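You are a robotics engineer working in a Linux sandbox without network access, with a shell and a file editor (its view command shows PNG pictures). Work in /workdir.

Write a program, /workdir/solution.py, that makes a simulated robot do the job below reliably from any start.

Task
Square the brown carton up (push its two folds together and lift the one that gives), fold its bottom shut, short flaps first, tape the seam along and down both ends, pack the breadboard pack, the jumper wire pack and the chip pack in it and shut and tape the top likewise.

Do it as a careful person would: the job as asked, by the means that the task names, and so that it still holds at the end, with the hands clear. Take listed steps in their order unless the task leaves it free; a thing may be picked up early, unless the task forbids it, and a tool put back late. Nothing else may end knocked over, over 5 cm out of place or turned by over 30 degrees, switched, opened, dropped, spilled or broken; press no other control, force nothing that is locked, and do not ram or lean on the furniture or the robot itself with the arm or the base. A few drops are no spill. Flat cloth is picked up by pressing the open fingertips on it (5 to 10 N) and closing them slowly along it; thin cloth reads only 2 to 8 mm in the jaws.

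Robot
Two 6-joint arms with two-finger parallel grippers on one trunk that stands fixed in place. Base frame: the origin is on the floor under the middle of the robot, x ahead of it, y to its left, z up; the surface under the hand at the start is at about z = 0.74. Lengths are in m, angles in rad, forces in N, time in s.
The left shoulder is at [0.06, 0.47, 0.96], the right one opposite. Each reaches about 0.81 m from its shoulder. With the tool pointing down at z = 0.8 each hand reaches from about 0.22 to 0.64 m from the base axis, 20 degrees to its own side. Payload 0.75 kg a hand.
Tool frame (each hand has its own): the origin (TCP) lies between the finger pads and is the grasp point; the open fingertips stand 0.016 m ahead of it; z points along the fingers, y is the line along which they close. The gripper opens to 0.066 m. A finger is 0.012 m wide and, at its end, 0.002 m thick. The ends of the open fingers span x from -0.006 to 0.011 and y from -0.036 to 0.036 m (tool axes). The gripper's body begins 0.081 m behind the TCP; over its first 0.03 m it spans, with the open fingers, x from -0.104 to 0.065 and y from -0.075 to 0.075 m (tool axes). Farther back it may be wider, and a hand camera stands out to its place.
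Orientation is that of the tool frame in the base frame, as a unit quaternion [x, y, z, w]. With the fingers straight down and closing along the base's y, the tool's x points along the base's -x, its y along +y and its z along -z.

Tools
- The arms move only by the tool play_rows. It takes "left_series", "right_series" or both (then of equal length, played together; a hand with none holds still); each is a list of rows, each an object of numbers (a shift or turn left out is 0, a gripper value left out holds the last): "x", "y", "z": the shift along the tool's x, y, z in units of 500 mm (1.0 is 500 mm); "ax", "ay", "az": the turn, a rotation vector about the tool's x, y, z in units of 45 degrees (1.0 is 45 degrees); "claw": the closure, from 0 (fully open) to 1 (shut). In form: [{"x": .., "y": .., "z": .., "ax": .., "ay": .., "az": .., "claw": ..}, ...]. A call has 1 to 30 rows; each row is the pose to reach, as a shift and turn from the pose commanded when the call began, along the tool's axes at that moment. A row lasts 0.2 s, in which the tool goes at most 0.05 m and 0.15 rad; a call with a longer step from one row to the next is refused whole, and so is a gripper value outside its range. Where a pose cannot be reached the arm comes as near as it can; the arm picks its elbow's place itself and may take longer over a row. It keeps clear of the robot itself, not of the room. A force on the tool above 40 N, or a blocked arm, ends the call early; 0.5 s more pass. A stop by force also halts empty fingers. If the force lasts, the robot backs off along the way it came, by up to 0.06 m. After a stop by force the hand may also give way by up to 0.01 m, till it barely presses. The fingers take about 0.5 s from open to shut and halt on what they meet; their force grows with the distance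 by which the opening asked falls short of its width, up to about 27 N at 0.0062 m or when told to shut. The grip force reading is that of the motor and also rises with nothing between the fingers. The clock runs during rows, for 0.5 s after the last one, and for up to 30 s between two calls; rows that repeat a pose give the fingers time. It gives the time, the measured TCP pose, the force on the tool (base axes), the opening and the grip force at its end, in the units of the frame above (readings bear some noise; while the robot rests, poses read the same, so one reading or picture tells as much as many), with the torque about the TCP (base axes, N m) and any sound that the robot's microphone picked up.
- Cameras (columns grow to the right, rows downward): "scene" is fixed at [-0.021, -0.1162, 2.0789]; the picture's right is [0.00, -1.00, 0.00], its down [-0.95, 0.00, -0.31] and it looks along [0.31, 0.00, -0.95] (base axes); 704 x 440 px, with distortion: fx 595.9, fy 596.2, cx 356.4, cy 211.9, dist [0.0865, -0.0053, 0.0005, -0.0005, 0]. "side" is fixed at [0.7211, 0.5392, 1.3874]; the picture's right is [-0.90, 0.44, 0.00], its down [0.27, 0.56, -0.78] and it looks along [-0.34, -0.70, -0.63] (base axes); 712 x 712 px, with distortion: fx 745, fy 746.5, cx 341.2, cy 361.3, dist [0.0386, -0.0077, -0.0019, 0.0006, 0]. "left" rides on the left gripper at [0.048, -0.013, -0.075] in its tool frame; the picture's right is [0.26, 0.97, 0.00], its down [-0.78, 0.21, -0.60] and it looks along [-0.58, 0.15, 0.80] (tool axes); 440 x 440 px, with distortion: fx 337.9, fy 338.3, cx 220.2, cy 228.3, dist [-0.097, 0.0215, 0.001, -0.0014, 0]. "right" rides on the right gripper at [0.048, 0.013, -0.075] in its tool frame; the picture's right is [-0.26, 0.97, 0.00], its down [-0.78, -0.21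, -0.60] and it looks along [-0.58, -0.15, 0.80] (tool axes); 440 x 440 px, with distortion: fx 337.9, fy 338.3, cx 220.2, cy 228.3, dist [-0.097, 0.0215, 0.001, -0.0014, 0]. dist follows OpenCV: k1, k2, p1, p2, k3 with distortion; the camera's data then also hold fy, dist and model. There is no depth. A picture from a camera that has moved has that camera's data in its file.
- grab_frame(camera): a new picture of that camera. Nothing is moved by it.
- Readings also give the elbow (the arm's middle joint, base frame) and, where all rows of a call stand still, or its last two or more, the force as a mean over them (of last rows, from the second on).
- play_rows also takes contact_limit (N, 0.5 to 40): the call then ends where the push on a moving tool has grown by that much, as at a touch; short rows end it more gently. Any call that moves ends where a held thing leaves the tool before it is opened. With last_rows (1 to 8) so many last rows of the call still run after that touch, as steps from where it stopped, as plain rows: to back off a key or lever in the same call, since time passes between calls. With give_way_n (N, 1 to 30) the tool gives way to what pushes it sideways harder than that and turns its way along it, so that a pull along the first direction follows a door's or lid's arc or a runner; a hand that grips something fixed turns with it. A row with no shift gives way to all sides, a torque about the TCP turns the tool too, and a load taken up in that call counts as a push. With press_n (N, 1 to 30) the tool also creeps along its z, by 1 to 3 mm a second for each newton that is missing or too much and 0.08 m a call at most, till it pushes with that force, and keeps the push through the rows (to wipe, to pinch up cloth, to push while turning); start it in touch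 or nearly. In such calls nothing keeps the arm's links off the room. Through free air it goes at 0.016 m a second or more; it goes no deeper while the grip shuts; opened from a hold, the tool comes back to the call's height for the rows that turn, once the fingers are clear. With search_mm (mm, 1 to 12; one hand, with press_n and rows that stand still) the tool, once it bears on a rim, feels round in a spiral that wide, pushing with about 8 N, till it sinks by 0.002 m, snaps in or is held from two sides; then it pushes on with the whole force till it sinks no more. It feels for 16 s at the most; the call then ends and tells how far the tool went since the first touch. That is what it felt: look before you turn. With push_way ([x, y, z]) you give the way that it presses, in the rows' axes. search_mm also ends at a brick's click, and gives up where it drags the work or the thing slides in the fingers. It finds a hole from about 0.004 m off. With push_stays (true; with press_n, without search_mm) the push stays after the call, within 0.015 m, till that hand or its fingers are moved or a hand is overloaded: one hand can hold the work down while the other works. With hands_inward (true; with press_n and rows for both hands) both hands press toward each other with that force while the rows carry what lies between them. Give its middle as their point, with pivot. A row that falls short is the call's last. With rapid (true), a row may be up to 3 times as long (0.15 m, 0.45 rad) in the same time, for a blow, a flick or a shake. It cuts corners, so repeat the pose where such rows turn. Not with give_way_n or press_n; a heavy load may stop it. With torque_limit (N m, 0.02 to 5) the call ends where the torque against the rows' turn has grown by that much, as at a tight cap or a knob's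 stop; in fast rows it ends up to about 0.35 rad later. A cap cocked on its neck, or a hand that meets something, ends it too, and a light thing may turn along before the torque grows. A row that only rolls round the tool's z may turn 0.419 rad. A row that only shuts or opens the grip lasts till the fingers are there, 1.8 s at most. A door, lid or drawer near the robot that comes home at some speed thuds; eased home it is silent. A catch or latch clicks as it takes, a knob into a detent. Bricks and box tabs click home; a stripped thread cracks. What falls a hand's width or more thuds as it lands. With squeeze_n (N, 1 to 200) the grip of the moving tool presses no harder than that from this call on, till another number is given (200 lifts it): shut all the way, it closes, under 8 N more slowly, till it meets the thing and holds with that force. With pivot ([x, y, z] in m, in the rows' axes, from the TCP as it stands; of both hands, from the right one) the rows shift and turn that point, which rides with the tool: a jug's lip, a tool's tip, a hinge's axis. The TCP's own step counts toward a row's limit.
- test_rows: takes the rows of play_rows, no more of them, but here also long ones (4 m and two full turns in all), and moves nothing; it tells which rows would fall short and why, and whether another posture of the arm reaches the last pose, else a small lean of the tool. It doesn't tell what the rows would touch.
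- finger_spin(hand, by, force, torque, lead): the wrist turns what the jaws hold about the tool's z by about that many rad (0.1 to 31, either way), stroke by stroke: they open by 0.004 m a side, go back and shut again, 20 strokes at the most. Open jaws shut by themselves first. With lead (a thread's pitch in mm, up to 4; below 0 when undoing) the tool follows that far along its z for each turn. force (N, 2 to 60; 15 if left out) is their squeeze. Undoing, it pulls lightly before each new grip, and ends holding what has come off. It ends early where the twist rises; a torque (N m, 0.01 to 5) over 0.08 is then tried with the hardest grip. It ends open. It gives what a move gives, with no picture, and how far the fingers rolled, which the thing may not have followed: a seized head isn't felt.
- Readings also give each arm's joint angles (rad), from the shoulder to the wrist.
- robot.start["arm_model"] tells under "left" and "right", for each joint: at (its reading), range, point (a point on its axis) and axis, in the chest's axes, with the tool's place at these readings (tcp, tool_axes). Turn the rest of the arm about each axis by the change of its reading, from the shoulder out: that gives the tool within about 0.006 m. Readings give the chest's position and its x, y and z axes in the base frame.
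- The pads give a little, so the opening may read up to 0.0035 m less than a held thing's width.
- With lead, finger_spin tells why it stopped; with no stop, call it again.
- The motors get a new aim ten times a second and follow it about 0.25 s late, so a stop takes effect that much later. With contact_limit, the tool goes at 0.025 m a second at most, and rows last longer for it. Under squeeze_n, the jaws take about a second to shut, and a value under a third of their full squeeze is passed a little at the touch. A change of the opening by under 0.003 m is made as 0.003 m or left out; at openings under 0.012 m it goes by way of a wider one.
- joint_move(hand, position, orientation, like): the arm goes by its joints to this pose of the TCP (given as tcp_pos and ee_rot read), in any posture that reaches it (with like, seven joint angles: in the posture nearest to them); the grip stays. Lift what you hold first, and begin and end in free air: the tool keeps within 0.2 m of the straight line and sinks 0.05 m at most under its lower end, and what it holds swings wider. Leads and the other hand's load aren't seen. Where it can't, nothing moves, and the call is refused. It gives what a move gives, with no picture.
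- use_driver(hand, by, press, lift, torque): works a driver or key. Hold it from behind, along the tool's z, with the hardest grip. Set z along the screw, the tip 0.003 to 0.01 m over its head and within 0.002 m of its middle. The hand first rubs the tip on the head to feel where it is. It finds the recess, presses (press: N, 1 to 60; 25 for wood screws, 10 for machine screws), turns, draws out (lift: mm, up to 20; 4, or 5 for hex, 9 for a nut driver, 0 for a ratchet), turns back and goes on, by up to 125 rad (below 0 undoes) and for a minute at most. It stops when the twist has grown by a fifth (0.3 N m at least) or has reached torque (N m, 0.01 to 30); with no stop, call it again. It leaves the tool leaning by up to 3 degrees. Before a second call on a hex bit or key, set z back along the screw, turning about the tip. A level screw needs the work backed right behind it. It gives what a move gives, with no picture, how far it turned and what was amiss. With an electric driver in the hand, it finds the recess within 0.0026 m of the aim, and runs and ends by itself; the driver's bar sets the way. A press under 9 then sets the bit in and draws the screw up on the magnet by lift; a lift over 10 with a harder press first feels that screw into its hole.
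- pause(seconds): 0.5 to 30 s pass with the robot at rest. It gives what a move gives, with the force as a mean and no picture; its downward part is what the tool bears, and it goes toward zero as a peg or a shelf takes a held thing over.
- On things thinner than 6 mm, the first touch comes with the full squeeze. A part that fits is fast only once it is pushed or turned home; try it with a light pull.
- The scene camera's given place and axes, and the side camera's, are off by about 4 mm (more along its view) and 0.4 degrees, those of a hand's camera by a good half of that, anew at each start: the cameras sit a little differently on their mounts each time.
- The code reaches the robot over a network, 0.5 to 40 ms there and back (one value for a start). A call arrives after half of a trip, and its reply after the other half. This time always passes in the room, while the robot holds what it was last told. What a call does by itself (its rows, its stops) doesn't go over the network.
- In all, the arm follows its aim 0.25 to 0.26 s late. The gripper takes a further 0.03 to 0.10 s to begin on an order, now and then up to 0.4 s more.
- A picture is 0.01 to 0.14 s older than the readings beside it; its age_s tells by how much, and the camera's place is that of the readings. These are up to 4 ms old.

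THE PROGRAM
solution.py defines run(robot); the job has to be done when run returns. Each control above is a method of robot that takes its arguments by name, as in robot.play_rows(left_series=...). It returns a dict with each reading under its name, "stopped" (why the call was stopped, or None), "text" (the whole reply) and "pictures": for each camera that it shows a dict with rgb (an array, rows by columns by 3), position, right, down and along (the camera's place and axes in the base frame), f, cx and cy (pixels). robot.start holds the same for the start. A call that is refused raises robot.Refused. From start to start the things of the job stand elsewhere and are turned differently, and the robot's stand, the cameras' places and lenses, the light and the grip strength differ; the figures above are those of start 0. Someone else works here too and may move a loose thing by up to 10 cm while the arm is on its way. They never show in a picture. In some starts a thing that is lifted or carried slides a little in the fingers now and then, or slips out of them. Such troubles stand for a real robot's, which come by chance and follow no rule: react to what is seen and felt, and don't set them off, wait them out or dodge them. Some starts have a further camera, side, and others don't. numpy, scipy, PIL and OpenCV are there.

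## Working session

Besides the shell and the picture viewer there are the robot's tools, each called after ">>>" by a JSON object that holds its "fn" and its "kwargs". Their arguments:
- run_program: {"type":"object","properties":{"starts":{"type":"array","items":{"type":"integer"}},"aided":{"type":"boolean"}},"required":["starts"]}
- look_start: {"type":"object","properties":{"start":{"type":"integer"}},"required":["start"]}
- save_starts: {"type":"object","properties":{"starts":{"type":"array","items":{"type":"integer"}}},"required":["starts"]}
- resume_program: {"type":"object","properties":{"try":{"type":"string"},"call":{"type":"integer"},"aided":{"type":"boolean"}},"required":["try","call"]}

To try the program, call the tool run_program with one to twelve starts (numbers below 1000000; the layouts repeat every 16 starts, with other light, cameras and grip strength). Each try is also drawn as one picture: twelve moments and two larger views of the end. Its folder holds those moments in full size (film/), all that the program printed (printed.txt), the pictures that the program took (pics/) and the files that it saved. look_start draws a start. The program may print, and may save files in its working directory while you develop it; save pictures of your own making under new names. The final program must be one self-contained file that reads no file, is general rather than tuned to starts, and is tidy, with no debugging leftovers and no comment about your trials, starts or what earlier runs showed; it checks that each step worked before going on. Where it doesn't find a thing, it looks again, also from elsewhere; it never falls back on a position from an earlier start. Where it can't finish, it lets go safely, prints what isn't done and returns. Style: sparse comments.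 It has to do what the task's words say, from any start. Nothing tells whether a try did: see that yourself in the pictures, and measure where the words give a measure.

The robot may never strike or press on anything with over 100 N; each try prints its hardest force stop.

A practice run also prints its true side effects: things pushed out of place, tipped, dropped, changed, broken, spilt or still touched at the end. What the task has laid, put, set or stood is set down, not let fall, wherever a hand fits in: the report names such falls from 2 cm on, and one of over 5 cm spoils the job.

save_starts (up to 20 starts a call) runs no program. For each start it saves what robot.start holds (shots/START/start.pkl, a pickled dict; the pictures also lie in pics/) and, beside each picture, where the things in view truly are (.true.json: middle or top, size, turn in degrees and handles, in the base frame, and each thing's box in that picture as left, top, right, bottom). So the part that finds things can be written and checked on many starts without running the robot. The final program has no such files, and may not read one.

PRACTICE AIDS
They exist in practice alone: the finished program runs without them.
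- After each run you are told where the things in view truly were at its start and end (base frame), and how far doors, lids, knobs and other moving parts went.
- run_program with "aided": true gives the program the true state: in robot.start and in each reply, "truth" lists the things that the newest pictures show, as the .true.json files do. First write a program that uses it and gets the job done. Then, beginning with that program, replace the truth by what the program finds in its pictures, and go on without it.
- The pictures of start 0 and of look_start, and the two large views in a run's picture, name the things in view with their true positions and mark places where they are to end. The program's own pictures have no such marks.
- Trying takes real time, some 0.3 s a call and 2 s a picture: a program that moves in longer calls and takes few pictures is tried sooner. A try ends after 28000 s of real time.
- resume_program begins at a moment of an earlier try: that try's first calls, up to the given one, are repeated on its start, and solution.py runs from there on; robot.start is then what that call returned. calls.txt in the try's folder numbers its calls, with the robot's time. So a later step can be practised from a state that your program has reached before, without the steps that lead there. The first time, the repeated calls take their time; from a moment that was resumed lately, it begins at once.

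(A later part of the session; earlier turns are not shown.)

View /workdir/v/m.png

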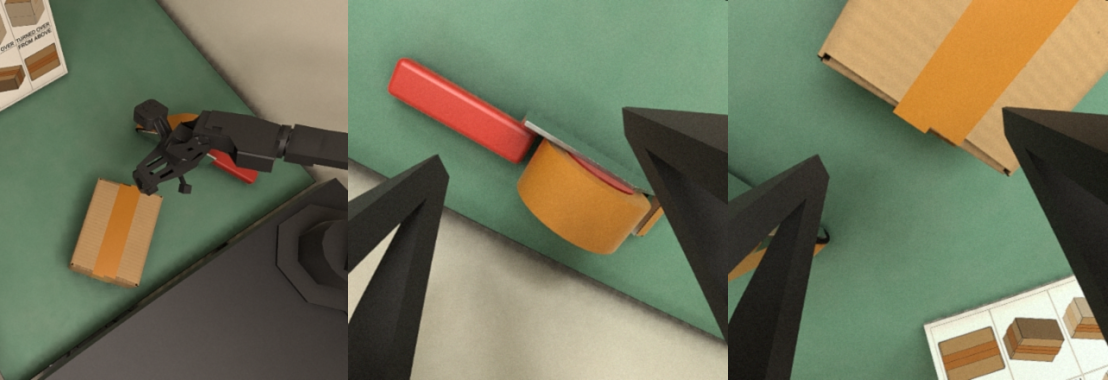

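```bash
cd /workdir && wc -l p/*.py && cat p/o_tape.py
```

```text
  137 p/a_geo.py
  272 p/b_arms.py
  249 p/c_eye.py
  198 p/d_look.py
  199 p/e_packs.py
  264 p/m_job.py
   98 p/n_flaps.py
  275 p/o_tape.py
  152 p/q_job.py
  113 p/z_dev.py
 1957 total


# Handling the tape gun

GUN_TOOL = Ry(-38) @ DOWN
NOSE, ROLLER_RADIUS = V(0.104, -0.0597, 0.029), 0.0125
ROLLER = GUN_TOOL.T @ (NOSE + V(0.0843, 0.027, -0.026))
GUN_TAPE = np.array([disc(0, 0, 0.054), np.r_[disc(*NOSE[:2], ROLLER_RADIUS)[:-2], disc(0, 0, 0.054)[8:10]]])
GUN_WEIGHT, GUN_HIGH = UP * 4.5, (V(0.38, -0.42, 1.06), Rz(20) @ GUN_TOOL)
GUN_AT, GUN_TURN_AT = Gun(0.46, -0.46, 10), Gun(0.45, -0.45, 25)


def off_ground(points, room):
    return (points[:, 2] > np.where(points[:, 0] < 0.195, PLATFORM, TABLE) + room).all()


class GunHandling(Folding):
    gun_home, gun_taken = None, False

    def find_gun(self):
        """The gun, or None unless two views agree that it lies flat."""
        with suppress(Unseen):
            gun = self.search("tape gun", self.spot_gun, ["right"])
            x, y, z = gun.c - gun.W[:, 0] * 0.04
            for q in self.vantages("right", V(np.clip(x, 0.3, 0.55), max(y, -0.5), z), (0.3, 0.26))[:1]:
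                self.peer("right", q)
            closer, agree = gun.refitted([self.look("right")], 0.005)
            if agree > (60 if gun.apart(closer)[0] < 0.006 else 150):
                return closer
            self.rest(["right"])

    def followed(self, poses, bend):
        """As many of the poses as the right hand can pass through, clear of the wall, the platform and the carton."""
        R, last = self.right, None
        for k, (p, axes) in enumerate(poses):
            q, points = R.posture(p, axes, bend), p + HAND_POINTS @ axes.T
            body = points[HAND_POINTS[:, 2] < -0.05]
            easy = R.margin(q) > 0.06 and q[2] > 0.5 and abs(q[3]) < 2.2 and abs(q[4]) > 0.22 and (not k or np.abs(q - last).max() < 0.8)
            clear = p[0] > 0.25 and body[:, 1].min() > self.table_edge - 0.015 and off_ground(body, 0.01)
            if not (easy and clear) or self.carton.holds(points, 0.01).any():
                return poses[:k]
            last = q
        return poses

    def over_gun(self, gun, height):
        """The hand pitches up as far as needed to keep the wrist from going straight."""
        p, R = gun.grip()
        for pitch in np.arange(0, 1 + 400 * height):
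            q = self.right.posture(p + UP * height, R @ Ry(-pitch))
            if q is None or q[4] > 0.35:
                break
        return p + UP * height, R @ Ry(-pitch)

    def can_take(self, gun):
        return len(self.followed([self.over_gun(gun, height) for height in (0.045, 0.03, 0.012, 0)], -1)) == 4

    def gun_spot(self):
        return self.gun_home if self.gun_home and self.can_take(self.gun_home) else GUN_AT

    def shut_on_gun(self, gun):
        self.go({"right": (None, None, 1)}, hold=5)
        if not 0.018 < self.right.width < 0.036:
            raise Trouble("the fingers missed the tape gun")
        self.gun_home = self.gun_home or gun

    def lay_out_gun(self, goal, good):
        """However the gun has come to rest, work it toward the goal till it lies as is good."""
        for _ in range(9):
            gun = self.find_gun() or self.find_gun()
            if gun is None:
                self.nudge_gun()
            elif gun.side < 0:
                self.turn_gun(gun) if gun.near(GUN_TURN_AT) else self.move_gun(gun, GUN_TURN_AT)
            elif good(gun):
                return gun
            else:
                self.move_gun(gun, goal)
        raise Trouble("the tape gun does not lie as it should")

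    def take_gun(self):
        gun = self.lay_out_gun(self.gun_spot(), self.can_take)
        self.swing({"right": GUN_HIGH})
        self.swing({"right": (*self.over_gun(gun, 0.045), 0)}, bend=-1)
        again, agree = gun.refitted([self.look(), self.look("right")])
        if agree < 30 or gun.apart(again)[0] > 0.006:
            raise Trouble("the tape gun has been moved")
        self.steer({"right": self.over_gun(gun, 0.012)})
        self.steer({"right": self.over_gun(gun, 0)}, step=0.006)
        self.settle(["right"], 0.001)
        self.shut_on_gun(gun)
        self.gun_taken, self.gun_width = True, self.right.width
        self.steer({"right": self.over_gun(gun, 0.045)}, brace={"right": GUN_WEIGHT})
        self.swing({"right": GUN_HIGH})
        self.right.use(ROLLER)

    def holds_gun(self):
        self.gun_taken &= self.right.width > 0.004
        return self.gun_taken

    def return_gun(self):
        R, spot = self.right, self.gun_spot()
        R.use(np.zeros(3))
        self.swing({"right": GUN_HIGH})
        self.swing({"right": self.over_gun(spot, 0.045)}, bend=-1)
        for height in (0.035, 0.025, 0.016, 0.008, 0.001):
            self.steer({"right": self.over_gun(spot, height)}, brace={"right": GUN_WEIGHT})
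            if R.push[2] < -8:
                break
        R.relax()
        self.gun_taken = False
        self.go({"right": (None, None, 0)}, hold=3)
        self.go({"right": self.over_gun(spot, 0.055)})
        self.rest(["right"])

    def move_gun(self, gun, goal):
        """Draw the lying gun toward the goal, as far as one grasp allows."""
        if abs(gun.apart(goal)[1]) > 60:
            goal = GUN_AT
        ways = []
        for lean, pitch, spin, bend in product((0, 15, -15, 30, -30), (-10, 10, -38, -55), (0, 180), (1, -1)):
            poses = [gun.toward(goal, part).grip(0.105, pitch, lean, spin) for part in np.linspace(0, 1, 13)]
            p, R = poses[0]
            ways.append((self.followed([(p + UP * 0.04 - R[:, 2] * 0.04, R), (p + UP * 0.04, R)] + poses, bend), bend))
        poses, bend = max(ways, key=lambda way: len(way[0]))
        if len(poses) < 5:
            return self.nudge_gun()
        self.swing({"right": (*poses[0], 0.25)}, bend=bend)
        for pose in poses[1:3]:
            self.steer({"right": pose}, step=0.01)
        self.shut_on_gun(gun)
        self.go({"right": [(p + UP * 0.002, R) for p, R in poses[3:]]}, 0.012)
        self.steer({"right": ()})
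        self.go({"right": (None, None, 0.25)}, hold=3)
        self.go({"right": (self.right.at + UP * 0.04,)}, 0.015)
        self.rest(["right"])

    def turn_gun(self, gun):
        """Lift the gun by its tail till it hangs, spin it round, and lay it down nose first."""
        (tail, R), ahead = gun.grip(0.165, 0, 0, 180), gun.W[:, 0]
        arc = lambda angle: tail + 0.28 * (UP * sin(angle) + ahead * (1 - cos(angle)))
        self.swing({"right": (tail + UP * 0.05, R, 0.25)})
        self.steer({"right": (tail + UP * 0.012,)})
        self.steer({"right": (tail,)}, step=0.006)
        self.shut_on_gun(gun)
        self.go({"right": [(arc(20),), (arc(40),), (arc(55),), (arc(55) + UP * 0.08,)]}, 0.015)
        self.swing({"right": (self.right.at, gun.W @ DOWN)})
        self.go({"right": (None, gun.W @ Ry(-45) @ DOWN)})
        self.go({"right": [(arc(angle), gun.W @ Ry(-0.8 * angle) @ DOWN) for angle in (55, 40, 20, 2)]}, 0.015)
        self.go({"right": (None, None, 0.25)}, hold=3)
        self.go({"right": (tail + UP * 0.08,)})
        self.rest(["right"])

    def nudge_gun(self):
        """Feel along the line of sight for the gun's roll, press on it and draw it aside, so that it falls flat."""
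        self.rest(["right"])
        roll, ray, handle = self.search("tape gun", self.spot_roll, ["right"])
        toward, across = capped((GUN_AT.c - roll) * (1, 1, 0) / 0.1, 1), np.cross(UP, handle)
        aside = unit(toward + across * np.copysign(1, across @ toward))
        line = [roll + UP * 0.03 + ray * (z - roll[2] - 0.03) / ray[2] for z in np.arange(1.04, 0.765, -0.02)]
        passed = lambda R, way: self.followed([(p - R[:, 2] * 0.016, R) for p in way], 1)
        turns = product((0, -15, -30, -45, 15), (-10, -30, 10), (0, 90, -90, 45, -45))
        R = max((Rx(lean) @ Ry(pitch) @ DOWN @ Rz(spin) for lean, pitch, spin in turns), key=lambda R: len(passed(R, line)))
        last = len(passed(R, line)) - 1
        if last < 4:
            raise Trouble("the tape gun is out of reach")
        first = 6 * (last > 8)
        self.right.use(V(0, 0, 0.016))
        self.swing({"right": (line[0], R, 1)})
        self.steer({"right": (line[first],)})
        self.feel(["right"], ray, 4.0, np.linalg.norm(line[last] - line[first]), 0.005)
        way = [self.right.pos + aside * 0.02 * k for k in range(5)]
        for p in way[:len(passed(R, way))]:
            self.steer({"right": (p,)}, {"right": -UP * 8}, step=0.008, by_force=False)
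        self.right.relax()
        self.go({"right": (V(*self.right.at[:2], 1.04),)})
        self.rest(["right"])


# Taping

WALL, TAPE_AT = ENDS + ROLLER_RADIUS, V(0.34, -0.135, 38)


class Taping(GunHandling):
    def roller_pose(self, box, u, z, lean):
        """The gun over the seam, leaning back by `lean` or as far as there is room; z counts from the shut flaps.
        It is aimed beside the seam by as much as it swerves under load."""
        swerve = {"bottom": 0.002, "top": 0.005}[box.end] * (1 + (u > 0.08) * (1 - z / 0.06)) + self.beside
        at, R = box.at(u, swerve, z + 0.002), box.W @ np.column_stack([-UP, -Y, -X]) @ Rz(lean) @ GUN_TOOL
        q, points = self.right.posture(at - R @ ROLLER, R, -1), at + (HAND_POINTS - ROLLER) @ R.T
        if lean > 50 and not (self.right.margin(q) > 0.1 and q[2] > 0.55 and off_ground(points, 0.012)):
            return self.roller_pose(box, u, z, lean - 2)
        return at, R

    def roll(self, box, u, z, lean, ahead=0.0, down=0.0, step=0.008):
        """Move the roller, pressing with these forces.
        A gun that pries the jaws apart has its roller off its place, which is made up for."""
        at, R = self.roller_pose(box, u, z, lean)
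        pried = np.clip(self.right.width - self.gun_width, 0, 0.0025)
        at = at + pried * (5 * box.v + 11 * (box.u if down else UP))
        self.steer({"right": (at, R)}, brace={"right": GUN_WEIGHT + box.u * ahead - UP * down}, step=step)
        if not self.holds_gun():
            raise Trouble("the tape gun has slipped out")

    def run_wall(self, box, side, lean, heights):
        """Roll along an end wall. The aim follows the wall as it is felt, which keeps the push even."""
        R, u = self.right, WALL + 0.004
        for z in heights:
            self.roll(box, side * u, z, lean, -side * 5.5)
            u = np.clip(side * (R.pos - box.c) @ box.u, WALL - 0.008, WALL + 0.008)
            R.at = R.at + box.u * ((R.pos - R.at) @ box.u)

    def lift_off(self, way):
        """The left hand rises clear of the flaps before it goes its way, or it would drag the carton along."""
        self.left.relax()
        self.go({"left": (self.left.at + UP * 0.013,)}, 0.005)
        self.go({"left": (self.left.at + way,)}, 0.015)

    def hold_aside(self, box):
        """The left hand leaves the seam and holds the carton by the far flap."""
        L = self.left
        self.lift_off(UP * 0.016 + box.u * 0.06)
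        L.use(V(0.011, 0, 0.016))
        spot = box.at(0.05, 0.05, 0.005)
        self.swing({"left": (spot + UP * 0.03, box.W @ Rz(-65) @ leaning("left", 45) @ Rz(90), 1)})
        self.steer({"left": (spot + UP * 0.006,)})
        self.steer({"left": (spot,)}, {"left": -UP * 16}, by_force=False)

    def find_roller(self):
        """The gun may have slid in the fingers. A little is made up for."""
        R, view = self.right, self.look()
        axes = R.axes @ GUN_TOOL.T
        placed = lambda points, pitch, slide: R.tcp - axes[:, 0] * 0.05 + (points + V(0.1343 + slide, 0.027, -0.026)) @ (axes @ Ry(pitch)).T
        fits = [fitted([view], lambda *pose: {"roll": placed(GUN_TAPE, *pose)}, (pitch, 0), (8, 0.008), 0.03) for pitch in range(0, 60, 12)]
        (pitch, slide), agree = max(fits, key=lambda fit: fit[1])
        if agree < 50:
            return
        if abs(pitch) > 7 or abs(slide) > 0.015:
            raise Trouble("the tape gun has slid in the fingers")
        shift = (placed(NOSE, pitch, slide) - R.tcp) @ R.axes - ROLLER
        R.use(ROLLER + shift - capped(shift, 0.004))

    def start_strip(self, box):
        """Fetch the gun and run the tape up the right end. The gun points at the wall, so that it can't pry the jaws."""
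        self.take_gun()
        self.swing({"right": self.roller_pose(box, -WALL - 0.04, 0.07, -45)})
        self.find_roller()
        self.roll(box, -WALL - 0.025, -0.047, -52, step=0.02)
        self.roll(box, -WALL - 0.008, -0.047, -52)
        self.run_wall(box, -1, -52, (-0.047, -0.046, -0.034, -0.02, -0.006))
        return True

    def end_strip(self, box):
        """Run the tape along the seam and down the left end, cut it, and put the gun back.
        Should a further strip be needed, it will run a little beside this one."""
        self.roll(box, -WALL, 0.024, -28)
        self.bend_over("right", *self.roller_pose(box, 0.004 - ENDS, 0.026, 20), -1)
        self.roll(box, 0.014 - ENDS, 0.022, 19)
        self.roll(box, 0.014 - ENDS, ROLLER_RADIUS, 18, 1, 6)
        self.roll(box, -0.045, ROLLER_RADIUS, 14, 1, 7)
        self.hold_aside(box)
        self.roll(box, 0.03, ROLLER_RADIUS, 12, 1, 7)
        self.roll(box, ENDS - 0.008, ROLLER_RADIUS, 14, 1, 7)
        self.roll(box, WALL + 0.004, 0.016, 50, 1)
        self.roll(box, WALL + 0.01, 0, 82)
        self.roll(box, WALL + 0.008, -0.009, 82)
        self.run_wall(box, 1, 82, (-0.009, -0.01, -0.021, -0.034, -0.047))
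        self.roll(box, WALL + 0.014, -0.038, 66)
        for z, lean, step in ((-0.02, 54, 0.006), (0.02, 36, 0.009), (0.07, 15, 0.012)):
            self.roll(box, WALL + 0.028, z, lean, step=step)
        self.roll(box, -0.04, 0.1, 15, step=0.025)
        self.beside = 0.007 if self.beside <= 0 else -0.005
        self.return_gun()
        self.lift_off(UP * 0.035 + box.u * 0.09 + box.v * 0.07)
        self.rest(["left"])
```

```bash
cd /workdir && cat p/q_job.py
```

```text
# The job

class Job(Taping):
    def retreat(self, hands=HANDS):
        """Draw the hands back from the work, and lay down what they still carry."""
        loaded = {h: holds() for h, holds in (("right", self.holds_gun), ("left", self.holds_pack)) if h in hands}
        for h in loaded:
            a = self.arm[h]
            a.relax()
            a.R = a.axes
            with suppress(Trouble):
                if not loaded[h] and 0.001 < a.width < 0.06:
                    self.go({h: (None, None, max(0.0, 0.6 - a.width / 0.066))}, hold=3)
                self.go({h: (a.at + 0.045 * (UP if a.R[2, 2] < -0.77 else -a.R[:, 2]),)}, 0.012)
                while a.at[2] < 1.0:
                    self.go({h: (a.at + UP * 0.05,)}, 0.02)
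        for h in reversed(loaded):
            a, pose = self.arm[h], GUN_HIGH if h == "right" and loaded[h] else (REST[h], DOWN)
            a.use(np.zeros(3))
            try:
                self.travel(h, a.posture(*pose))
            except self.robot.Refused:
                self.swing({h: pose})
                self.travel(h, a.posture(*pose))
        if loaded.get("left"):
            self.lay_aside()
        if loaded.get("right"):
            self.return_gun()
        self.carried = None
        self.rest(hands)

    def attempt(self, act, *arguments, hands=HANDS):
        try:
            return act(*arguments)
        except (Trouble, self.robot.Refused) as trouble:
            print(f"Trying again: {trouble}.")
        for _ in range(3):
            with suppress(Trouble, self.robot.Refused):
                return self.retreat(hands)
        raise Trouble("the hands could not be drawn back")

    def until(self, act, done, ends, failure, tries=4):
        """Act on the carton till a look at it shows that done. ends: which way up it may be afterwards."""
        for _ in range(tries):
            self.attempt(act, self.carton)
            self.carton = self.attempt(self.find_carton, ends) or self.find_carton(ends)
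            if done(self.carton):
                return
        raise Trouble(failure)

    def prepare(self):
        for h in HANDS:
            self.travel(h, posture(h, REST[h], DOWN))
        self.calibrate()
        self.table_edge = min(-0.62, np.percentile(GRID[self.look().plan("table", TABLE)][:, 1], 0.2))

    def clear_table(self):
        """Set the packs aside on the bench, as the carton needs the table."""
        self.spots = dict(zip(reversed(PACKS), self.bench_spots()))
        self.rest()
        self.things = {name: self.search(name, partial(self.spot_pack, name), ["left"]) for name in PACKS}
        for _ in range(14):
            waiting = [pack for pack in self.things.values() if pack.ground < BENCH - 0.01]
            if not waiting:
                return self.rest()
            name = min(waiting, key=lambda pack: (self.way_aside(pack) is None, np.linalg.norm(pack.middle - SHOULDER["left"]))).name
            self.attempt(self.set_aside, name)
            self.things[name] = self.find_pack(name)
        raise Trouble("the packs could not be set aside")

    def square_up(self):
        self.carton = None
        self.until(lambda tube: self.square(), lambda tube: tube.shear > 65, ["side"], "the carton does not open", 5)

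    def stand_up(self):
        self.until(self.stand, lambda carton: carton.end == "bottom", ["side", "bottom"], "the carton does not stand up")

    def fold(self):
        def fold_short(box):
            self.shift(box.c[0], np.clip(box.c[1], -0.09, 0.02), 0)
            self.fold_short(self.carton)

        self.until(fold_short, lambda box: min(box.flaps[1::2]) > 50, [self.carton.end], "the short flaps do not stay down")

    def seal(self, box):
        """Shut the long flaps, unless tape holds them already, and lay one strip."""
        goal = Box(box.end, *TAPE_AT)
        if box.tape[:8].sum() > 1:
            if np.linalg.norm(box.c - goal.c) > 0.02 or abs(box.yaw - goal.yaw) > 4:
                return self.slide(box, goal)
            self.hold_aside(box)
        else:
            self.fold_long(box, goal)
            self.carton = box = self.examine(goal.c[:2], goal.yaw, [box.end], ["right"])
            if min(box.flaps[::2]) < 70:
                raise Trouble("the long flaps are not held shut")
        holding = self.left.at, self.left.R
        for _ in range(5):
            if self.attempt(self.start_strip, box, hands=["right"]):
                return self.end_strip(box)
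            self.hold_down(*holding)
        raise Trouble("the strip could not be begun")

    def close(self):
        self.gun_home, self.creased, self.beside = None, set(), 0.0
        self.until(self.seal, lambda box: box.tape.all(), [self.carton.end], "the tape does not cover the seam and both ends", 5)
        for _ in range(3):
            if self.attempt(self.lay_out_gun, self.gun_home, self.gun_home.near):
                return self.rest()
        raise Trouble("the tape gun is not back in its place")

    def shift(self, x, y, yaw):
        end = self.carton.end
        there = lambda box: abs(box.c[1] - y) < 0.02 and abs(box.yaw - yaw) < 7
        if not there(self.carton):
            self.until(lambda box: self.slide(box, Box(end, x, y, yaw)), there, [end], "the carton does not slide")

    def turn_over(self):
        def flip(box):
            self.shift(*TURN_AT, 0)
            self.flip(self.carton)

        self.until(flip, lambda box: box.end == "top", ["top", "bottom"], "the carton does not turn over")

    def load(self):
        self.shift(*LOAD_AT)
        floor = TABLE + 2 * BOARD
        self.things["carton"] = Pack("carton", self.carton.c, self.carton.yaw, V(SHORT + 0.01, LONG + 0.01, 2 * HIGH))
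        for name in PACKS:
            self.until(lambda box: self.stow(name, box, floor), lambda box: self.packed(name, box), ["top"], f"the {name} is not in the carton", 6)
            floor += self.things.pop(name).size[2]


STEPS = (("find the carton", Job.prepare), ("clear the table", Job.clear_table), ("square the carton up", Job.square_up),
         ("stand it bottom up", Job.stand_up), ("fold the short bottom flaps", Job.fold), ("shut and tape the bottom", Job.close),
         ("turn it over", Job.turn_over), ("pack the three packs", Job.load), ("fold the short top flaps", Job.fold),
         ("shut and tape the top", Job.close))


def run(robot):
    job = Job(robot)
    for k, (_, step) in enumerate(STEPS):
        try:
            step(job)
        except Exception as trouble:
            with suppress(Trouble, robot.Refused):
                job.retreat()
            print(f"Stopped: {trouble}. Not done: {', '.join(what for what, _ in STEPS[k:])}.")
            return
    print("The carton is packed, shut and taped at both ends.")
```

```bash
cd /workdir && cat p/b_arms.py
```

```text
# Moving the arms

SAG = V(0, -0.0135, -0.0095, 0, 0, 0)
RUB = 0.85 * V(0.0027, 0.0115, 0.0095, 0.0035, 0.0035, 0.003)
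STIFF = V(70, 225, 225, 70, 130, 9)


class Trouble(Exception):
    pass


class Unseen(Trouble):
    pass


def capped(v, most):
    return v * min(1.0, most / max(np.linalg.norm(v), 1e-9))


class Arm:
    """What one arm is to do: its point `tip` (tool axes) belongs at `at`, turned as `R`, and pushes with `press`.
    `lead` and `twist` are small corrections learnt from the readings."""

    def __init__(self, side, reply):
        self.side = side
        self.offsets, self.base, self.tip = np.zeros(6), np.zeros(3), np.zeros(3)
        self.read(reply)
        self.restart(self.q)

    def restart(self, q):
        self.goal, self.drift = q, np.zeros(6)
        self.cmd, self.aim = fk(self.side, q - self.offsets), self.fk(q)
        self.at, self.R = self.aim[0] + self.aim[1] @ self.tip, self.aim[1]
        self.lead, self.twist, self.press, self.pressed = np.zeros((4, 3))
        self.yields = False

    def read(self, reply):
        h = self.side
        told = joints_of(reply, h)
        self.q = told + self.offsets
        self.tcp, self.axes = self.fk(self.q)
        self.tcp = self.tcp + reply[h + "_tcp_pos"] - fk(h, told)[0]
        self.push = -V(*reply[h + "_contact_force"])
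        self.width, self.grip = reply[h + "_width"], reply[h + "_grip_force"]

    def fk(self, q):
        p, R = fk(self.side, q)
        return p + self.base, R

    def posture(self, p, R, bend=1):
        return posture(self.side, p - self.base, R, bend)

    def margin(self, q):
        return -9.0 if q is None else min(margin(q), margin(q - self.offsets))

    @property
    def pos(self):
        return self.tcp + self.axes @ self.tip

    def use(self, tip):
        self.at = self.at + self.R @ (tip - self.tip)
        self.lead = self.lead + (rv(self.twist) - np.eye(3)) @ self.R @ (tip - self.tip)
        self.tip = tip

    def pose(self):
        """The TCP's pose; where the arm is too short, the hand leans toward the shoulder."""
        at, R = self.at + self.lead, rv(self.twist) @ self.R
        for _ in range(50):
            hand = R @ (self.tip + UP * HAND)
            back = SHOULDER[self.side] + self.base - at + hand
            if np.linalg.norm(back) < REACH:
                break
            R = rv(unit(np.cross(back, hand)) * 0.005) @ R
        return at - R @ self.tip, R

    def sweep(self, q0, q1, n):
        """Postures from q0 to q1 in which the tool doesn't dip; the wrist skips its straight position in one step."""
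        lowest, straight, way = min(fk(self.side, q)[0][2] for q in (q0, q1)), self.offsets[4], [q0]
        for q in np.linspace(q0, q1, n + 1)[1:]:
            p, R = fk(self.side, q)
            raised = ik(self.side, V(*p[:2], max(p[2], lowest)), R, q)
            q = q if raised is None else np.r_[raised[:3], q[3:]]
            bent = np.copysign(0.065, q[4] - straight)
            q[4] = straight + max(q[4] - straight, bent, key=abs)
            if bent * (way[-1][4] - straight) < 0:
                way += [np.r_[way[-1][:4], straight + side * bent, way[-1][5]] for side in (-1, 1)]
            way.append(q)
        return way[1:]

    def holding(self, q, at):
        """The posture with the wrist of q that has the tip at this place."""
        for _ in range(6):
            axes, points, p, R = chain(self.side, q)
            tip = p + R @ self.tip
            q = q + np.r_[np.linalg.solve(np.cross(axes, tip - points)[:3].T, at - self.base - tip), 0, 0, 0]
        return q

    def order(self, p, R, press):
        """The command that brings the soft joints to this pose against sag, friction and the push."""
        q = ik(self.side, p - self.base, R, self.goal)
        if self.margin(q) < 0.03 or np.abs(q - self.goal).max() > 0.9:
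            raise Trouble(f"the {self.side} arm cannot reach {np.round(p, 3)}")
        self.drift = np.clip(self.drift + (q - self.goal) / 0.002, -1, 1)
        self.goal, self.aim, self.pressed = q, (p, R), press
        axes, points = chain(self.side, q)[:2]
        bend = np.cross(axes, p - self.base + R @ self.tip - points) @ press / STIFF
        return fk(self.side, q - self.offsets + SAG + RUB * self.drift + bend)

    def trim(self, by_force=True, gain=0.7, most=0.007):
        """Correct by the last reading: by the place, and along the push by the force."""
        miss, along = self.at - self.pos, np.zeros(3)
        if self.yields:
            way = unit(self.press)
            lack = ((self.pressed - self.push) @ way) * (0.0017 - 0.0011 * way[2] ** 2) * by_force
            along = way * np.clip(self.lead @ way + gain * np.clip(lack, -0.012, 0.012), -0.03, 0.03)
            self.lead, miss = self.lead - way * (self.lead @ way), miss - way * (miss @ way)
        self.lead = along + capped(self.lead + gain * miss, most)
        self.twist = capped(self.twist + gain * rlog(self.R @ self.axes.T), 0.04)

    def rebase(self):
        """Take the place reached as the aim, with the command unchanged."""
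        self.lead, self.at = self.lead + self.at - self.pos, self.pos

    def relax(self):
        self.at = self.pos
        self.lead, self.twist, self.press = np.zeros((3, 3))


class Arms:
    def __init__(self, robot):
        self.robot = robot
        self.arm = {h: Arm(h, robot.start) for h in HANDS}
        self.left, self.right = self.arm["left"], self.arm["right"]

    def take(self, reply):
        self.reply = reply
        for a in self.arm.values():
            a.read(reply)

    def play(self, paths, **options):
        """paths: hand -> one (position, axes, claw) for each row."""
        n = max(map(len, paths.values()))
        trial = {h: copy.copy(self.arm[h]) for h in paths}
        orders = {h: [] for h in paths}
        for k in range(n):
            legs, parts = {}, 1
            for h, a in trial.items():
                p, R, claw = paths[h][min(k, len(paths[h]) - 1)]
                (p0, R0), a.cmd = a.cmd, a.order(p, R, a.pressed + (a.press - a.pressed) / min(n - k, max(3 - k, 1)))
                legs[h] = (p0, R0, a.cmd[0] - p0, rlog(R0.T @ a.cmd[1]), claw)
                parts = max(parts, math.ceil(np.linalg.norm(legs[h][2]) / 0.048), math.ceil(np.linalg.norm(legs[h][3]) / 0.145))
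            for h, (p0, R0, shift, spin, claw) in legs.items():
                orders[h] += [(p0 + shift * s, R0 @ rv(spin * s), claw) for s in np.arange(1, parts + 1) / parts]
        n = max(map(len, orders.values()))
        for i in range(0, n, 30):
            series = {}
            for h, path in orders.items():
                a = self.arm[h]
                p0, R0 = a.cmd
                rows = series[h + "_series"] = []
                for p, R, claw in path[i:i + 30]:
                    step = np.r_[R0.T @ (p - p0) / 0.5, rlog(R0.T @ R) / (math.pi / 4)]
                    rows.append(dict(zip(("x", "y", "z", "ax", "ay", "az"), map(float, step))))
                    if claw is not None:
                        rows[-1]["claw"] = float(claw)
                a.cmd, a.goal, a.aim, a.drift, a.pressed = (p, R), trial[h].goal, trial[h].aim, trial[h].drift, trial[h].pressed
            self.take(self.robot.play_rows(**series, **options))
            if self.reply["stopped"] or "out of reach" in self.reply["text"]:
                for h in HANDS if self.reply["stopped"] else paths:
                    self.arm[h].restart(self.arm[h].q)
                raise Trouble(f"a move was stopped: {self.reply['stopped'] or 'out of reach'}")
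        for h in paths:
            a = self.arm[h]
            if np.abs(a.q - a.goal).max() > 1:
                a.restart(a.q)
                raise Trouble(f"the {h} arm did not follow")

    def go(self, ways, step=0.035, hold=0, **options):
        """ways: hand -> waypoint or list of them, each (place, axes, claw); None keeps. Hands go in step."""
        ways = {h: w if isinstance(w, list) else [w] for h, w in ways.items()}
        paths = {h: [] for h in ways}
        last = {h: self.arm[h].aim for h in ways}
        for k in range(max(map(len, ways.values()))):
            legs, n = {}, 1
            for h, way in ways.items():
                a = self.arm[h]
                at, R, claw = (*way[min(k, len(way) - 1)], None, None, None)[:3]
                a.at, a.R = a.at if at is None else at, a.R if R is None else R
                (p0, R0), (p1, R1) = last[h], a.pose()
                legs[h] = (p0 + R0 @ a.tip, p1 + R1 @ a.tip, R0, rlog(R0.T @ R1), claw)
                far = max(np.linalg.norm(p1 - p0), np.linalg.norm(legs[h][1] - legs[h][0]))
                n = max(n, math.ceil(far / step), math.ceil(np.linalg.norm(legs[h][3]) / min(0.11, 6 * step)))
                last[h] = (p1, R1)
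            for h, (t0, t1, R0, spin, claw) in legs.items():
                for s in np.arange(1, n + 1) / n:
                    R = R0 @ rv(spin * s)
                    paths[h].append((t0 + (t1 - t0) * s - R @ self.arm[h].tip, R, claw))
        self.play({h: path + path[-1:] * hold for h, path in paths.items()}, **options)

    def steer(self, ways, push={}, brace={}, step=0.02, by_force=True, **options):
        """Like go, after a correction by the last reading. push: hand -> force that it is to keep up,
        brace: hand -> force that it is to bear in its place."""
        for h in ways:
            a = self.arm[h]
            a.press, a.yields = push.get(h, brace.get(h, np.zeros(3))), h in push
            a.trim(by_force)
        self.go(ways, step, **options)

    def settle(self, hands=HANDS, within=0.0015, push={}, tries=4):
        for _ in range(tries):
            off = []
            for h in hands:
                a = self.arm[h]
                miss = a.at - a.pos
                if h in push:
                    way = unit(push[h])
                    miss += way * ((np.linalg.norm(push[h]) - a.push @ way) * 0.0008 - miss @ way)
                off.append(np.linalg.norm(miss))
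            if max(off) < within:
                return
            self.steer({h: () for h in hands}, push)

    def feel(self, hands, way=-UP, force=5.0, far=0.04, step=0.003):
        """Creep on till each hand bears on something; gives the places, None for no touch."""
        rest = {h: self.arm[h].push @ way for h in hands}
        found = {}
        for _ in range(math.ceil(far / step)):
            self.go({h: (self.arm[h].at + way * step,) for h in hands if h not in found})
            found.update({h: self.arm[h].pos for h in hands if h not in found and self.arm[h].push @ way > rest[h] + force})
            if len(found) == len(hands):
                break
        return {h: found.get(h) for h in hands}

    def swing(self, goals, hold=0, bend=1):
        """Go by the joints through free air. goals: hand -> (place, axes, claw)."""
        spans, n = {}, 1
        for h, goal in goals.items():
            a = self.arm[h]
            a.relax()
            a.at, a.R, claw = (*goal, None)[:3]
            q1 = a.posture(*a.pose(), bend)
            if a.margin(q1) < 0.03:
                raise Trouble(f"the {h} arm cannot reach {np.round(a.at, 3)}")
            q0 = a.goal
            spans[h] = (q0, q1, claw)
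            poses = [fk(h, q0 + (q1 - q0) * s) for s in np.linspace(0, 1, 21)]
            for (p0, R0), (p1, R1) in zip(poses, poses[1:]):
                n = max(n, math.ceil(20 * np.linalg.norm(p1 - p0) / 0.04), math.ceil(20 * np.linalg.norm(rlog(R0.T @ R1)) / 0.12))
        paths = {h: [(*self.arm[h].fk(q), claw) for q in self.arm[h].sweep(q0, q1, n)] for h, (q0, q1, claw) in spans.items()}
        self.play({h: path + path[-1:] * hold for h, path in paths.items()})

    def bend_over(self, h, at, R, bend, tries=3):
        """Bend the wrist over to its other side, while the tip goes straight to its new place."""
        a = self.arm[h]
        way = a.sweep(a.goal, a.posture(at - R @ a.tip, R, bend), 16)
        try:
            self.play({h: [(*a.fk(a.holding(q, tip)), None) for q, tip in zip(way, np.linspace(a.at, at, len(way)))]})
        except Trouble:
            if self.reply["stopped"] or tries == 1:
                raise
            self.bend_over(h, at, R, bend, tries - 1)
        a.at, a.R = at, R

    def travel(self, h, q):
        """A joint move, which also sets the commanded pose anew."""
        a, s = self.arm[h], -SIDE[h]
        told = q - a.offsets
        p, R = fk(h, told)
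        like = V(s * told[0], told[1], 0, told[2], s * told[3], told[4], s * told[5])
        self.take(self.robot.joint_move(hand=h, position=p.tolist(), orientation=Rot.from_matrix(R).as_quat().tolist(),
                                        like=like.tolist()))
        a.restart(q)
```

```bash
cd /workdir && python3 dev/lat.py 88 2>&1 | tail -40; ls runs | tail -8
```

```text
51 b b -3  -1/ -6/w18   1/ -1/w18  -1/ -8/w18  -2/  1/w18  -1/ -2/w18  -1/ -4/w18 ###### 1,-0,-0,-1,2,1
51 T b -1  -1/ -7/w21   6/  0/w16   8/-15/w32   6/ -8/w35   2/-14/w44   2/ -6/w46 ...... 1,-0,-0,-1,2,1
51 T b  0   7/-10/w21   6/  0/w18  -2/-12/w21  -4/ -4/w21  -5/ -6/w24  -6/ -4/w27 ###### 1,-0,-0,-1,2,1
52 b b -1  -3/ -8/w20  -3/  0/w20   0/ -6/w20  -1/ -7/w20  -1/ -3/w20   1/ -8/w20 ###### -0,-0,-0,1,2,-4
52 T b  1  -5/ -4/w20  -6/  0/w20  -2/ -6/w20  -2/ -5/w20  -1/ -6/w20   0/ -9/w20 ###### -0,-0,-0,1,2,-4
53 b b -3   2/ -2/w19   3/  0/w16   1/ -8/w16   0/ -3/w16   2/ -3/w16   2/ -4/w16 ###### -0,-0,-0,0,1,-2
53 T b -1   3/ -9/w19   4/  0/w19   7/ -7/w19   6/ -4/w19   8/ -5/w19  10/ -6/w21 ###### -0,-0,-0,0,1,-2
54 b b  1  -7/ -9/w39  -4/  0/w20  -8/-26/w39  -7/-17/w43  -7/ -5/w43  -9/-11/w43 ###### 0,-0,-0,-0,0,3
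54 T b  1   0/ -8/w39   6/  0/w28  -1/-27/w55   0/-16/w55   1/-15/w55   4/-18/w55 ###... 0,-0,-0,-0,0,3
54 T b  0   8/-13/w36  20/  1/w20   8/-19/w36   8/-12/w39  10/ -7/w43  13/ -6/w43 #####. 0,-0,-0,-0,0,3
54 T b  0   2/ -1/w39   3/  3/w36  -2/-12/w32 -10/-19/w43  -7/ -8/w47  -5/ -3/w47 #####. 0,-0,-0,-0,0,3
54 T b  3   5/-10/w43  20/ -8/w36  -6/ 26/w20  -5/ 37/w24  -3/ 50/w24  -4/ 63/w39 #####. 0,-0,-0,-0,0,3
55 b b -1  -6/ -8/w20  -4/  0/w18  -6/ -7/w20  -8/-11/w20  -4/  0/w20  -6/ -8/w20 ###### 0,-0,0,-1,-1,0
55 T b  0   4/ -8/w24   5/  0/w18   4/ -9/w24   6/-10/w28   5/-10/w32   8/ -5/w32 ###### 0,-0,0,-1,-1,0
56 b b -3  -2/ -4/w19   1/  0/w19  -2/-13/w19   0/ -1/w19  -1/ -3/w19  -3/ -7/w19 ###### 1,0,-1,-2,1,-1
56 T b -1   7/ -5/w16   6/  0/w16   9/ -6/w16   8/ -5/w19  10/ -2/w19  11/ -5/w19 ###### 1,0,-1,-2,1,-1
087_start49
087_start50
088_start51
088_start52
088_start53
088_start54
088_start55
088_start56
```

```bash
cd /workdir && cat dev/sh.sh; sed -n 1,113p p/z_dev.py
```

```text
#!/bin/sh
# sh.sh RUN.START FROM N [width]: the dev log without roll lines
grep -v "^[~a-z]*<-\?[0-9]*,-\?[0-9]*,\|^    \|^Trying" /workdir/runs/0${1%.*}_start${1#*.}/dev.txt | sed -n "/$2/,\$p" | grep -v "^moved\|^STOP" | cut -c1-${4:-140} | head -$3
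import pickle as _pk, base64 as _b64, zlib as _z
np.set_printoptions(precision=4, suppress=True, linewidth=150)
LOG = []; MARKS = {}
def ff(v, k=1): return ','.join(f'{x*k:.0f}' for x in v)
class Done(Exception): pass
class Spy:
    def __init__(s, robot, n=0): s.r = robot; s.start = robot.start; s.Refused = robot.Refused; s.n = n; s.truth = robot.start.get('truth', []); s.job = None; s.last = robot.start
    def __getattr__(s, name):
        def call(**kw):
            r = getattr(s.r, name)(**kw); s.n += 1
            if 'truth' in r: s.truth = r['truth']
            if name == 'grab_frame': LOG.append(('pic', s.n, kw['camera'], {k: v for k, v in s.last.items() if k not in ('pictures', 'text')}, r['pictures'][kw['camera']], r.get('truth')))
            elif name != 'test_rows':
                s.last = r
                LOG.append(('move', {h: s.job.arm[h].cmd for h in HANDS}, {k: v for k, v in r.items() if k != 'pictures'}, s.n, {h: (a.at, a.R, a.tip) for h, a in s.job.arm.items()}))
                s.job.take(r); mark(s.job, str(s.n))
                if r.get('heard'): print(r['heard'].replace('rip', '~').replace(', ', ''), end='')
                if r['stopped']: print(f'STOP@{s.n}', r['stopped'][:70])
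                for l in r.get('text', '').split('\n'):
                    if l and not l.startswith(('time_s', 'left_', 'right_', 'left joints', 'right joints', 'heard:', 'chest', 'stops so', 'stopped')): print(f'NOTE@{s.n}', l[:140])
            return r
        return call
def truth(J, cam=None):
    if cam: J.robot.grab_frame(camera=cam if cam != 'side' or 'side' in J.robot.start['pictures'] else 'scene')
    return {t['name'].replace('brown carton ', ''): t for t in J.robot.truth}
def tell(J, tag='', cam=None, hands=(), gun=False):
    T = truth(J, cam); s = f'<{tag}@{J.robot.n}> '
    for n, t in sorted(T.items()):
        k = ''.join(w[0] for w in n.split())
        if 'now' in t and (k == 'lw' or (k[-1] == 'f' and abs(t['now']) > 1.9) or (k == 'rw' and 'left wall' not in T)): s += f"{k}={t['now']:.0f} "
    for n in ('brown carton', 'red tape gun')[:1 + gun]:
        if n in T: s += f"| {ff(T[n]['centre'], 1000)} y{T[n].get('yaw'):.0f} t{T[n].get('tilt')} "
    for h in hands: a = J.arm[h]; s += f'| {h[0].upper()} {ff(a.pos, 1000)} e {ff(a.pos - a.at, 1000)} P {ff(a.push)} '
    print(s); return T
def gtell(J, box, u, z, lean):
    T = truth(J); g = T.get('red tape gun'); R = J.right; s = f'<{u*1e3:.0f},{z*1e3:.0f},{lean}@{J.robot.n}>'; b = T.get('brown carton')
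    if g and g['centre'][2] > 0.78:
        from scipy.optimize import least_squares
        c = V(*g['centre']); hd = V(*g['handles'][0]) - c; R0 = R.axes @ GUN_TOOL.T; y = math.radians(g['yaw'])
        def res(x):
            G = rv(x) @ R0
            return np.r_[(G @ V(-0.0935, -0.0175, 0) - hd) / 0.0005, (math.degrees(math.acos(np.clip(G[2, 2], -1, 1))) - g['tilt']) / 0.4, (G[1, 0] * math.cos(y) - G[0, 0] * math.sin(y)) / 0.01, x / 0.2]
        G = rv(least_squares(res, np.zeros(3)).x) @ R0
        s += ' ro ' + ff(box.W.T @ (c + G @ V(0.141, -0.05, 0) - box.at(0, 0, 0.002)), 1e3) + ' sl ' + ff(np.degrees(rlog(R0.T @ G)))
    s += f' e {ff(box.W.T @ (R.pos - R.at), 1e3)} P {ff(box.W.T @ R.push)} w{R.width*1e4-200:.0f}'
    if b and truebox(T) is not None: t = truebox(T); s += f' | {ff(box.W.T @ (t[:3] - box.c), 1e3)} {t[3]:.0f}'
    print(s)
def truebox(T):
    t = T.get('brown carton')
    if not t or t['centre'][2] < 0.77: return None
    yaw = wrapped(t['yaw'] + 90); up = t['centre'][2] < 0.83
    sh = T.get('left wall', T.get('right wall', {'now': 88}))['now']
    return np.r_[V(*t['centre']) + Rz(yaw) @ V(0.072 * (-1 if up else 1), -0.07 * cos(sh), 0) + UP * HIGH / 2, yaw]
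OUT = []; _print = print
def print(*a, end='\n'):
    OUT.append(' '.join(map(str, a)) + end)
    if 'Mock' in globals() and not (str(a[0])[:1] == '<' and ',' in str(a[0])[:8] or str(a[0])[:1] == '~'): _print(*a, end=end)
def after(name, f):
    old = getattr(Job, name)
    def new(J, *a, **k):
        r = old(J, *a, **k); f(J, r, *a); return r
    setattr(Job, name, new)
def _exam(J, b, *a):
    T = truth(J); t = T.get('brown carton'); tb = truebox(T) if b.end != 'side' else t and V(*t['centre'], t['yaw'] + 90)
    print(f'[{b.end}]', ff(b.c[:2], 1e3), f'y{b.yaw:.0f} s{b.shear:.0f}', ff(getattr(b, 'flaps', ())), 'T' + ''.join('.#'[int(t)] for t in getattr(b, 'tape', ())), 'err', tb is not None and ff((V(*b.c[:2], b.yaw) - tb[[0, 1, 3]]) * (1e3, 1e3, 1)), end=' '); tell(J)
def _pick(J, r, name, *a):
    t = truth(J).get(name); L = J.left; p = J.things[name]
    print(f'<pick@{J.robot.n}>', name[:4], ff(p.middle, 1e3), int(p.yaw), r and ff(J.carried[1][:2]), r and t and (ff(L.axes.T @ (V(*t['centre']) - L.tcp), 1e3), t['tilt']))
after('examine', _exam); after('pick', _pick); after('pop', lambda J, *a: tell(J, 'pop', hands=HANDS))
after('roll', lambda J, r, *a: gtell(J, *a[:4])); after('drag', lambda J, r, m: print('drag', len(m), J.robot.n))
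after('calibrate', lambda J, r: print('cal', *[ff(np.degrees(a.offsets)) for a in J.arm.values()]))
after('find_roller', lambda J, r: print('roller', ff(GUN_TOOL @ (J.right.tip - ROLLER), 1e3)))
_retreat = Job.retreat
def retreat(J, *a):
    import sys, traceback; e = sys.exc_info()[1] or sys.last_value
    print(f'!!@{J.robot.n}', str(e)[:70], e and [(f.name, f.lineno) for f in traceback.extract_tb(e.__traceback__)[1:] if f.name not in ('new', 'go', 'steer', 'play')]); _retreat(J, *a)
Job.retreat = retreat
def _init(e, *a): import sys; Exception.__init__(e, *a); sys.last_value = e
Trouble.__init__ = _init
import sys; sys.last_value = None
def _gun(J, g, *a):
    t = truth(J).get('red tape gun'); e = ''
    if t: e = f"true {ff(t['centre'], 1e3)} y{t['yaw']:.0f} t{t['tilt']} err {g and ff((g.c - g.W @ V(.0367, .0113 * g.side, 0) - t['centre'])[:2], 1e3)}"
    print(f'<gun@{J.robot.n}>', g and (ff(g.c[:2], 1e3), f'y{g.yaw:.0f} s{g.side}'), e)
after('find_gun', _gun); after('nudge_gun', lambda J, *a: print('nudged', J.robot.n)); after('move_gun', lambda J, *a: print('moved', J.robot.n)); after('turn_gun', lambda J, *a: print('turned', J.robot.n))
STAGES = [(n, (lambda J, f=f: getattr(J, f.__name__)())) for n, (_, f) in zip('cal park square stand short close flip load short2 close2'.split(), STEPS)]
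import io as _io
class _P(_pk.Pickler):
    def persistent_id(s, o): return o.__name__ if isinstance(o, type) and globals().get(o.__name__) is o and o.__module__ == Done.__module__ else None
class _U(_pk.Unpickler):
    def persistent_load(s, n): return globals()[n]
def mark(J, name):
    f = _io.BytesIO(); _P(f).dump({k: v for k, v in J.__dict__.items() if k not in ('robot',)} | {'reply': {k: v for k, v in getattr(J, 'reply', {}).items() if k != 'pictures'}})
    MARKS[name] = (J.robot.n, f.getvalue())
def devrun(robot, stages):
    spy = Spy(robot, RESUME[1] if RESUME else 0)
    if RESUME:
        J = Job.__new__(Job); J.__dict__.update(_U(_io.BytesIO(_z.decompress(_b64.b64decode(RESUME[2])))).load()); J.robot = spy
        names = [s[0] for s in stages]; stages = stages[names.index(RESUME[0]):]
    else: J = Job(spy)
    spy.job = J
    try:
        for name, f in stages:
            print('==', name, spy.n); mark(J, name); f(J)
        mark(J, 'end')
    except Done: print('gave up')
    except Exception as e:
        import traceback; print('EXC', repr(e)[:200], [(f.name, f.lineno) for f in traceback.extract_tb(e.__traceback__)[1:]], 'call', spy.n)
    finally:
        open('dev.txt', 'w').write(''.join(OUT)); 'Mock' in globals() or _print(*[l[:150] for l in ''.join(OUT).splitlines() if '!!' in l or 'EXC' in l or 'NOTE' in l][:8], sep='\n')
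        _pk.dump(LOG, open('log.pkl', 'wb')); _pk.dump(MARKS, open('marks.pkl', 'wb'))
def DBG(fits, cost, errors):
    f = sorted(fits, key=cost); print('   ', *[f"{ff(x.flaps) or int(x.shear)}:{cost(x):.0f}" for x in f[:4]], f'n{len(errors(f[0]))} {(np.abs(errors(f[0])) < 3).mean():.2f}')
```

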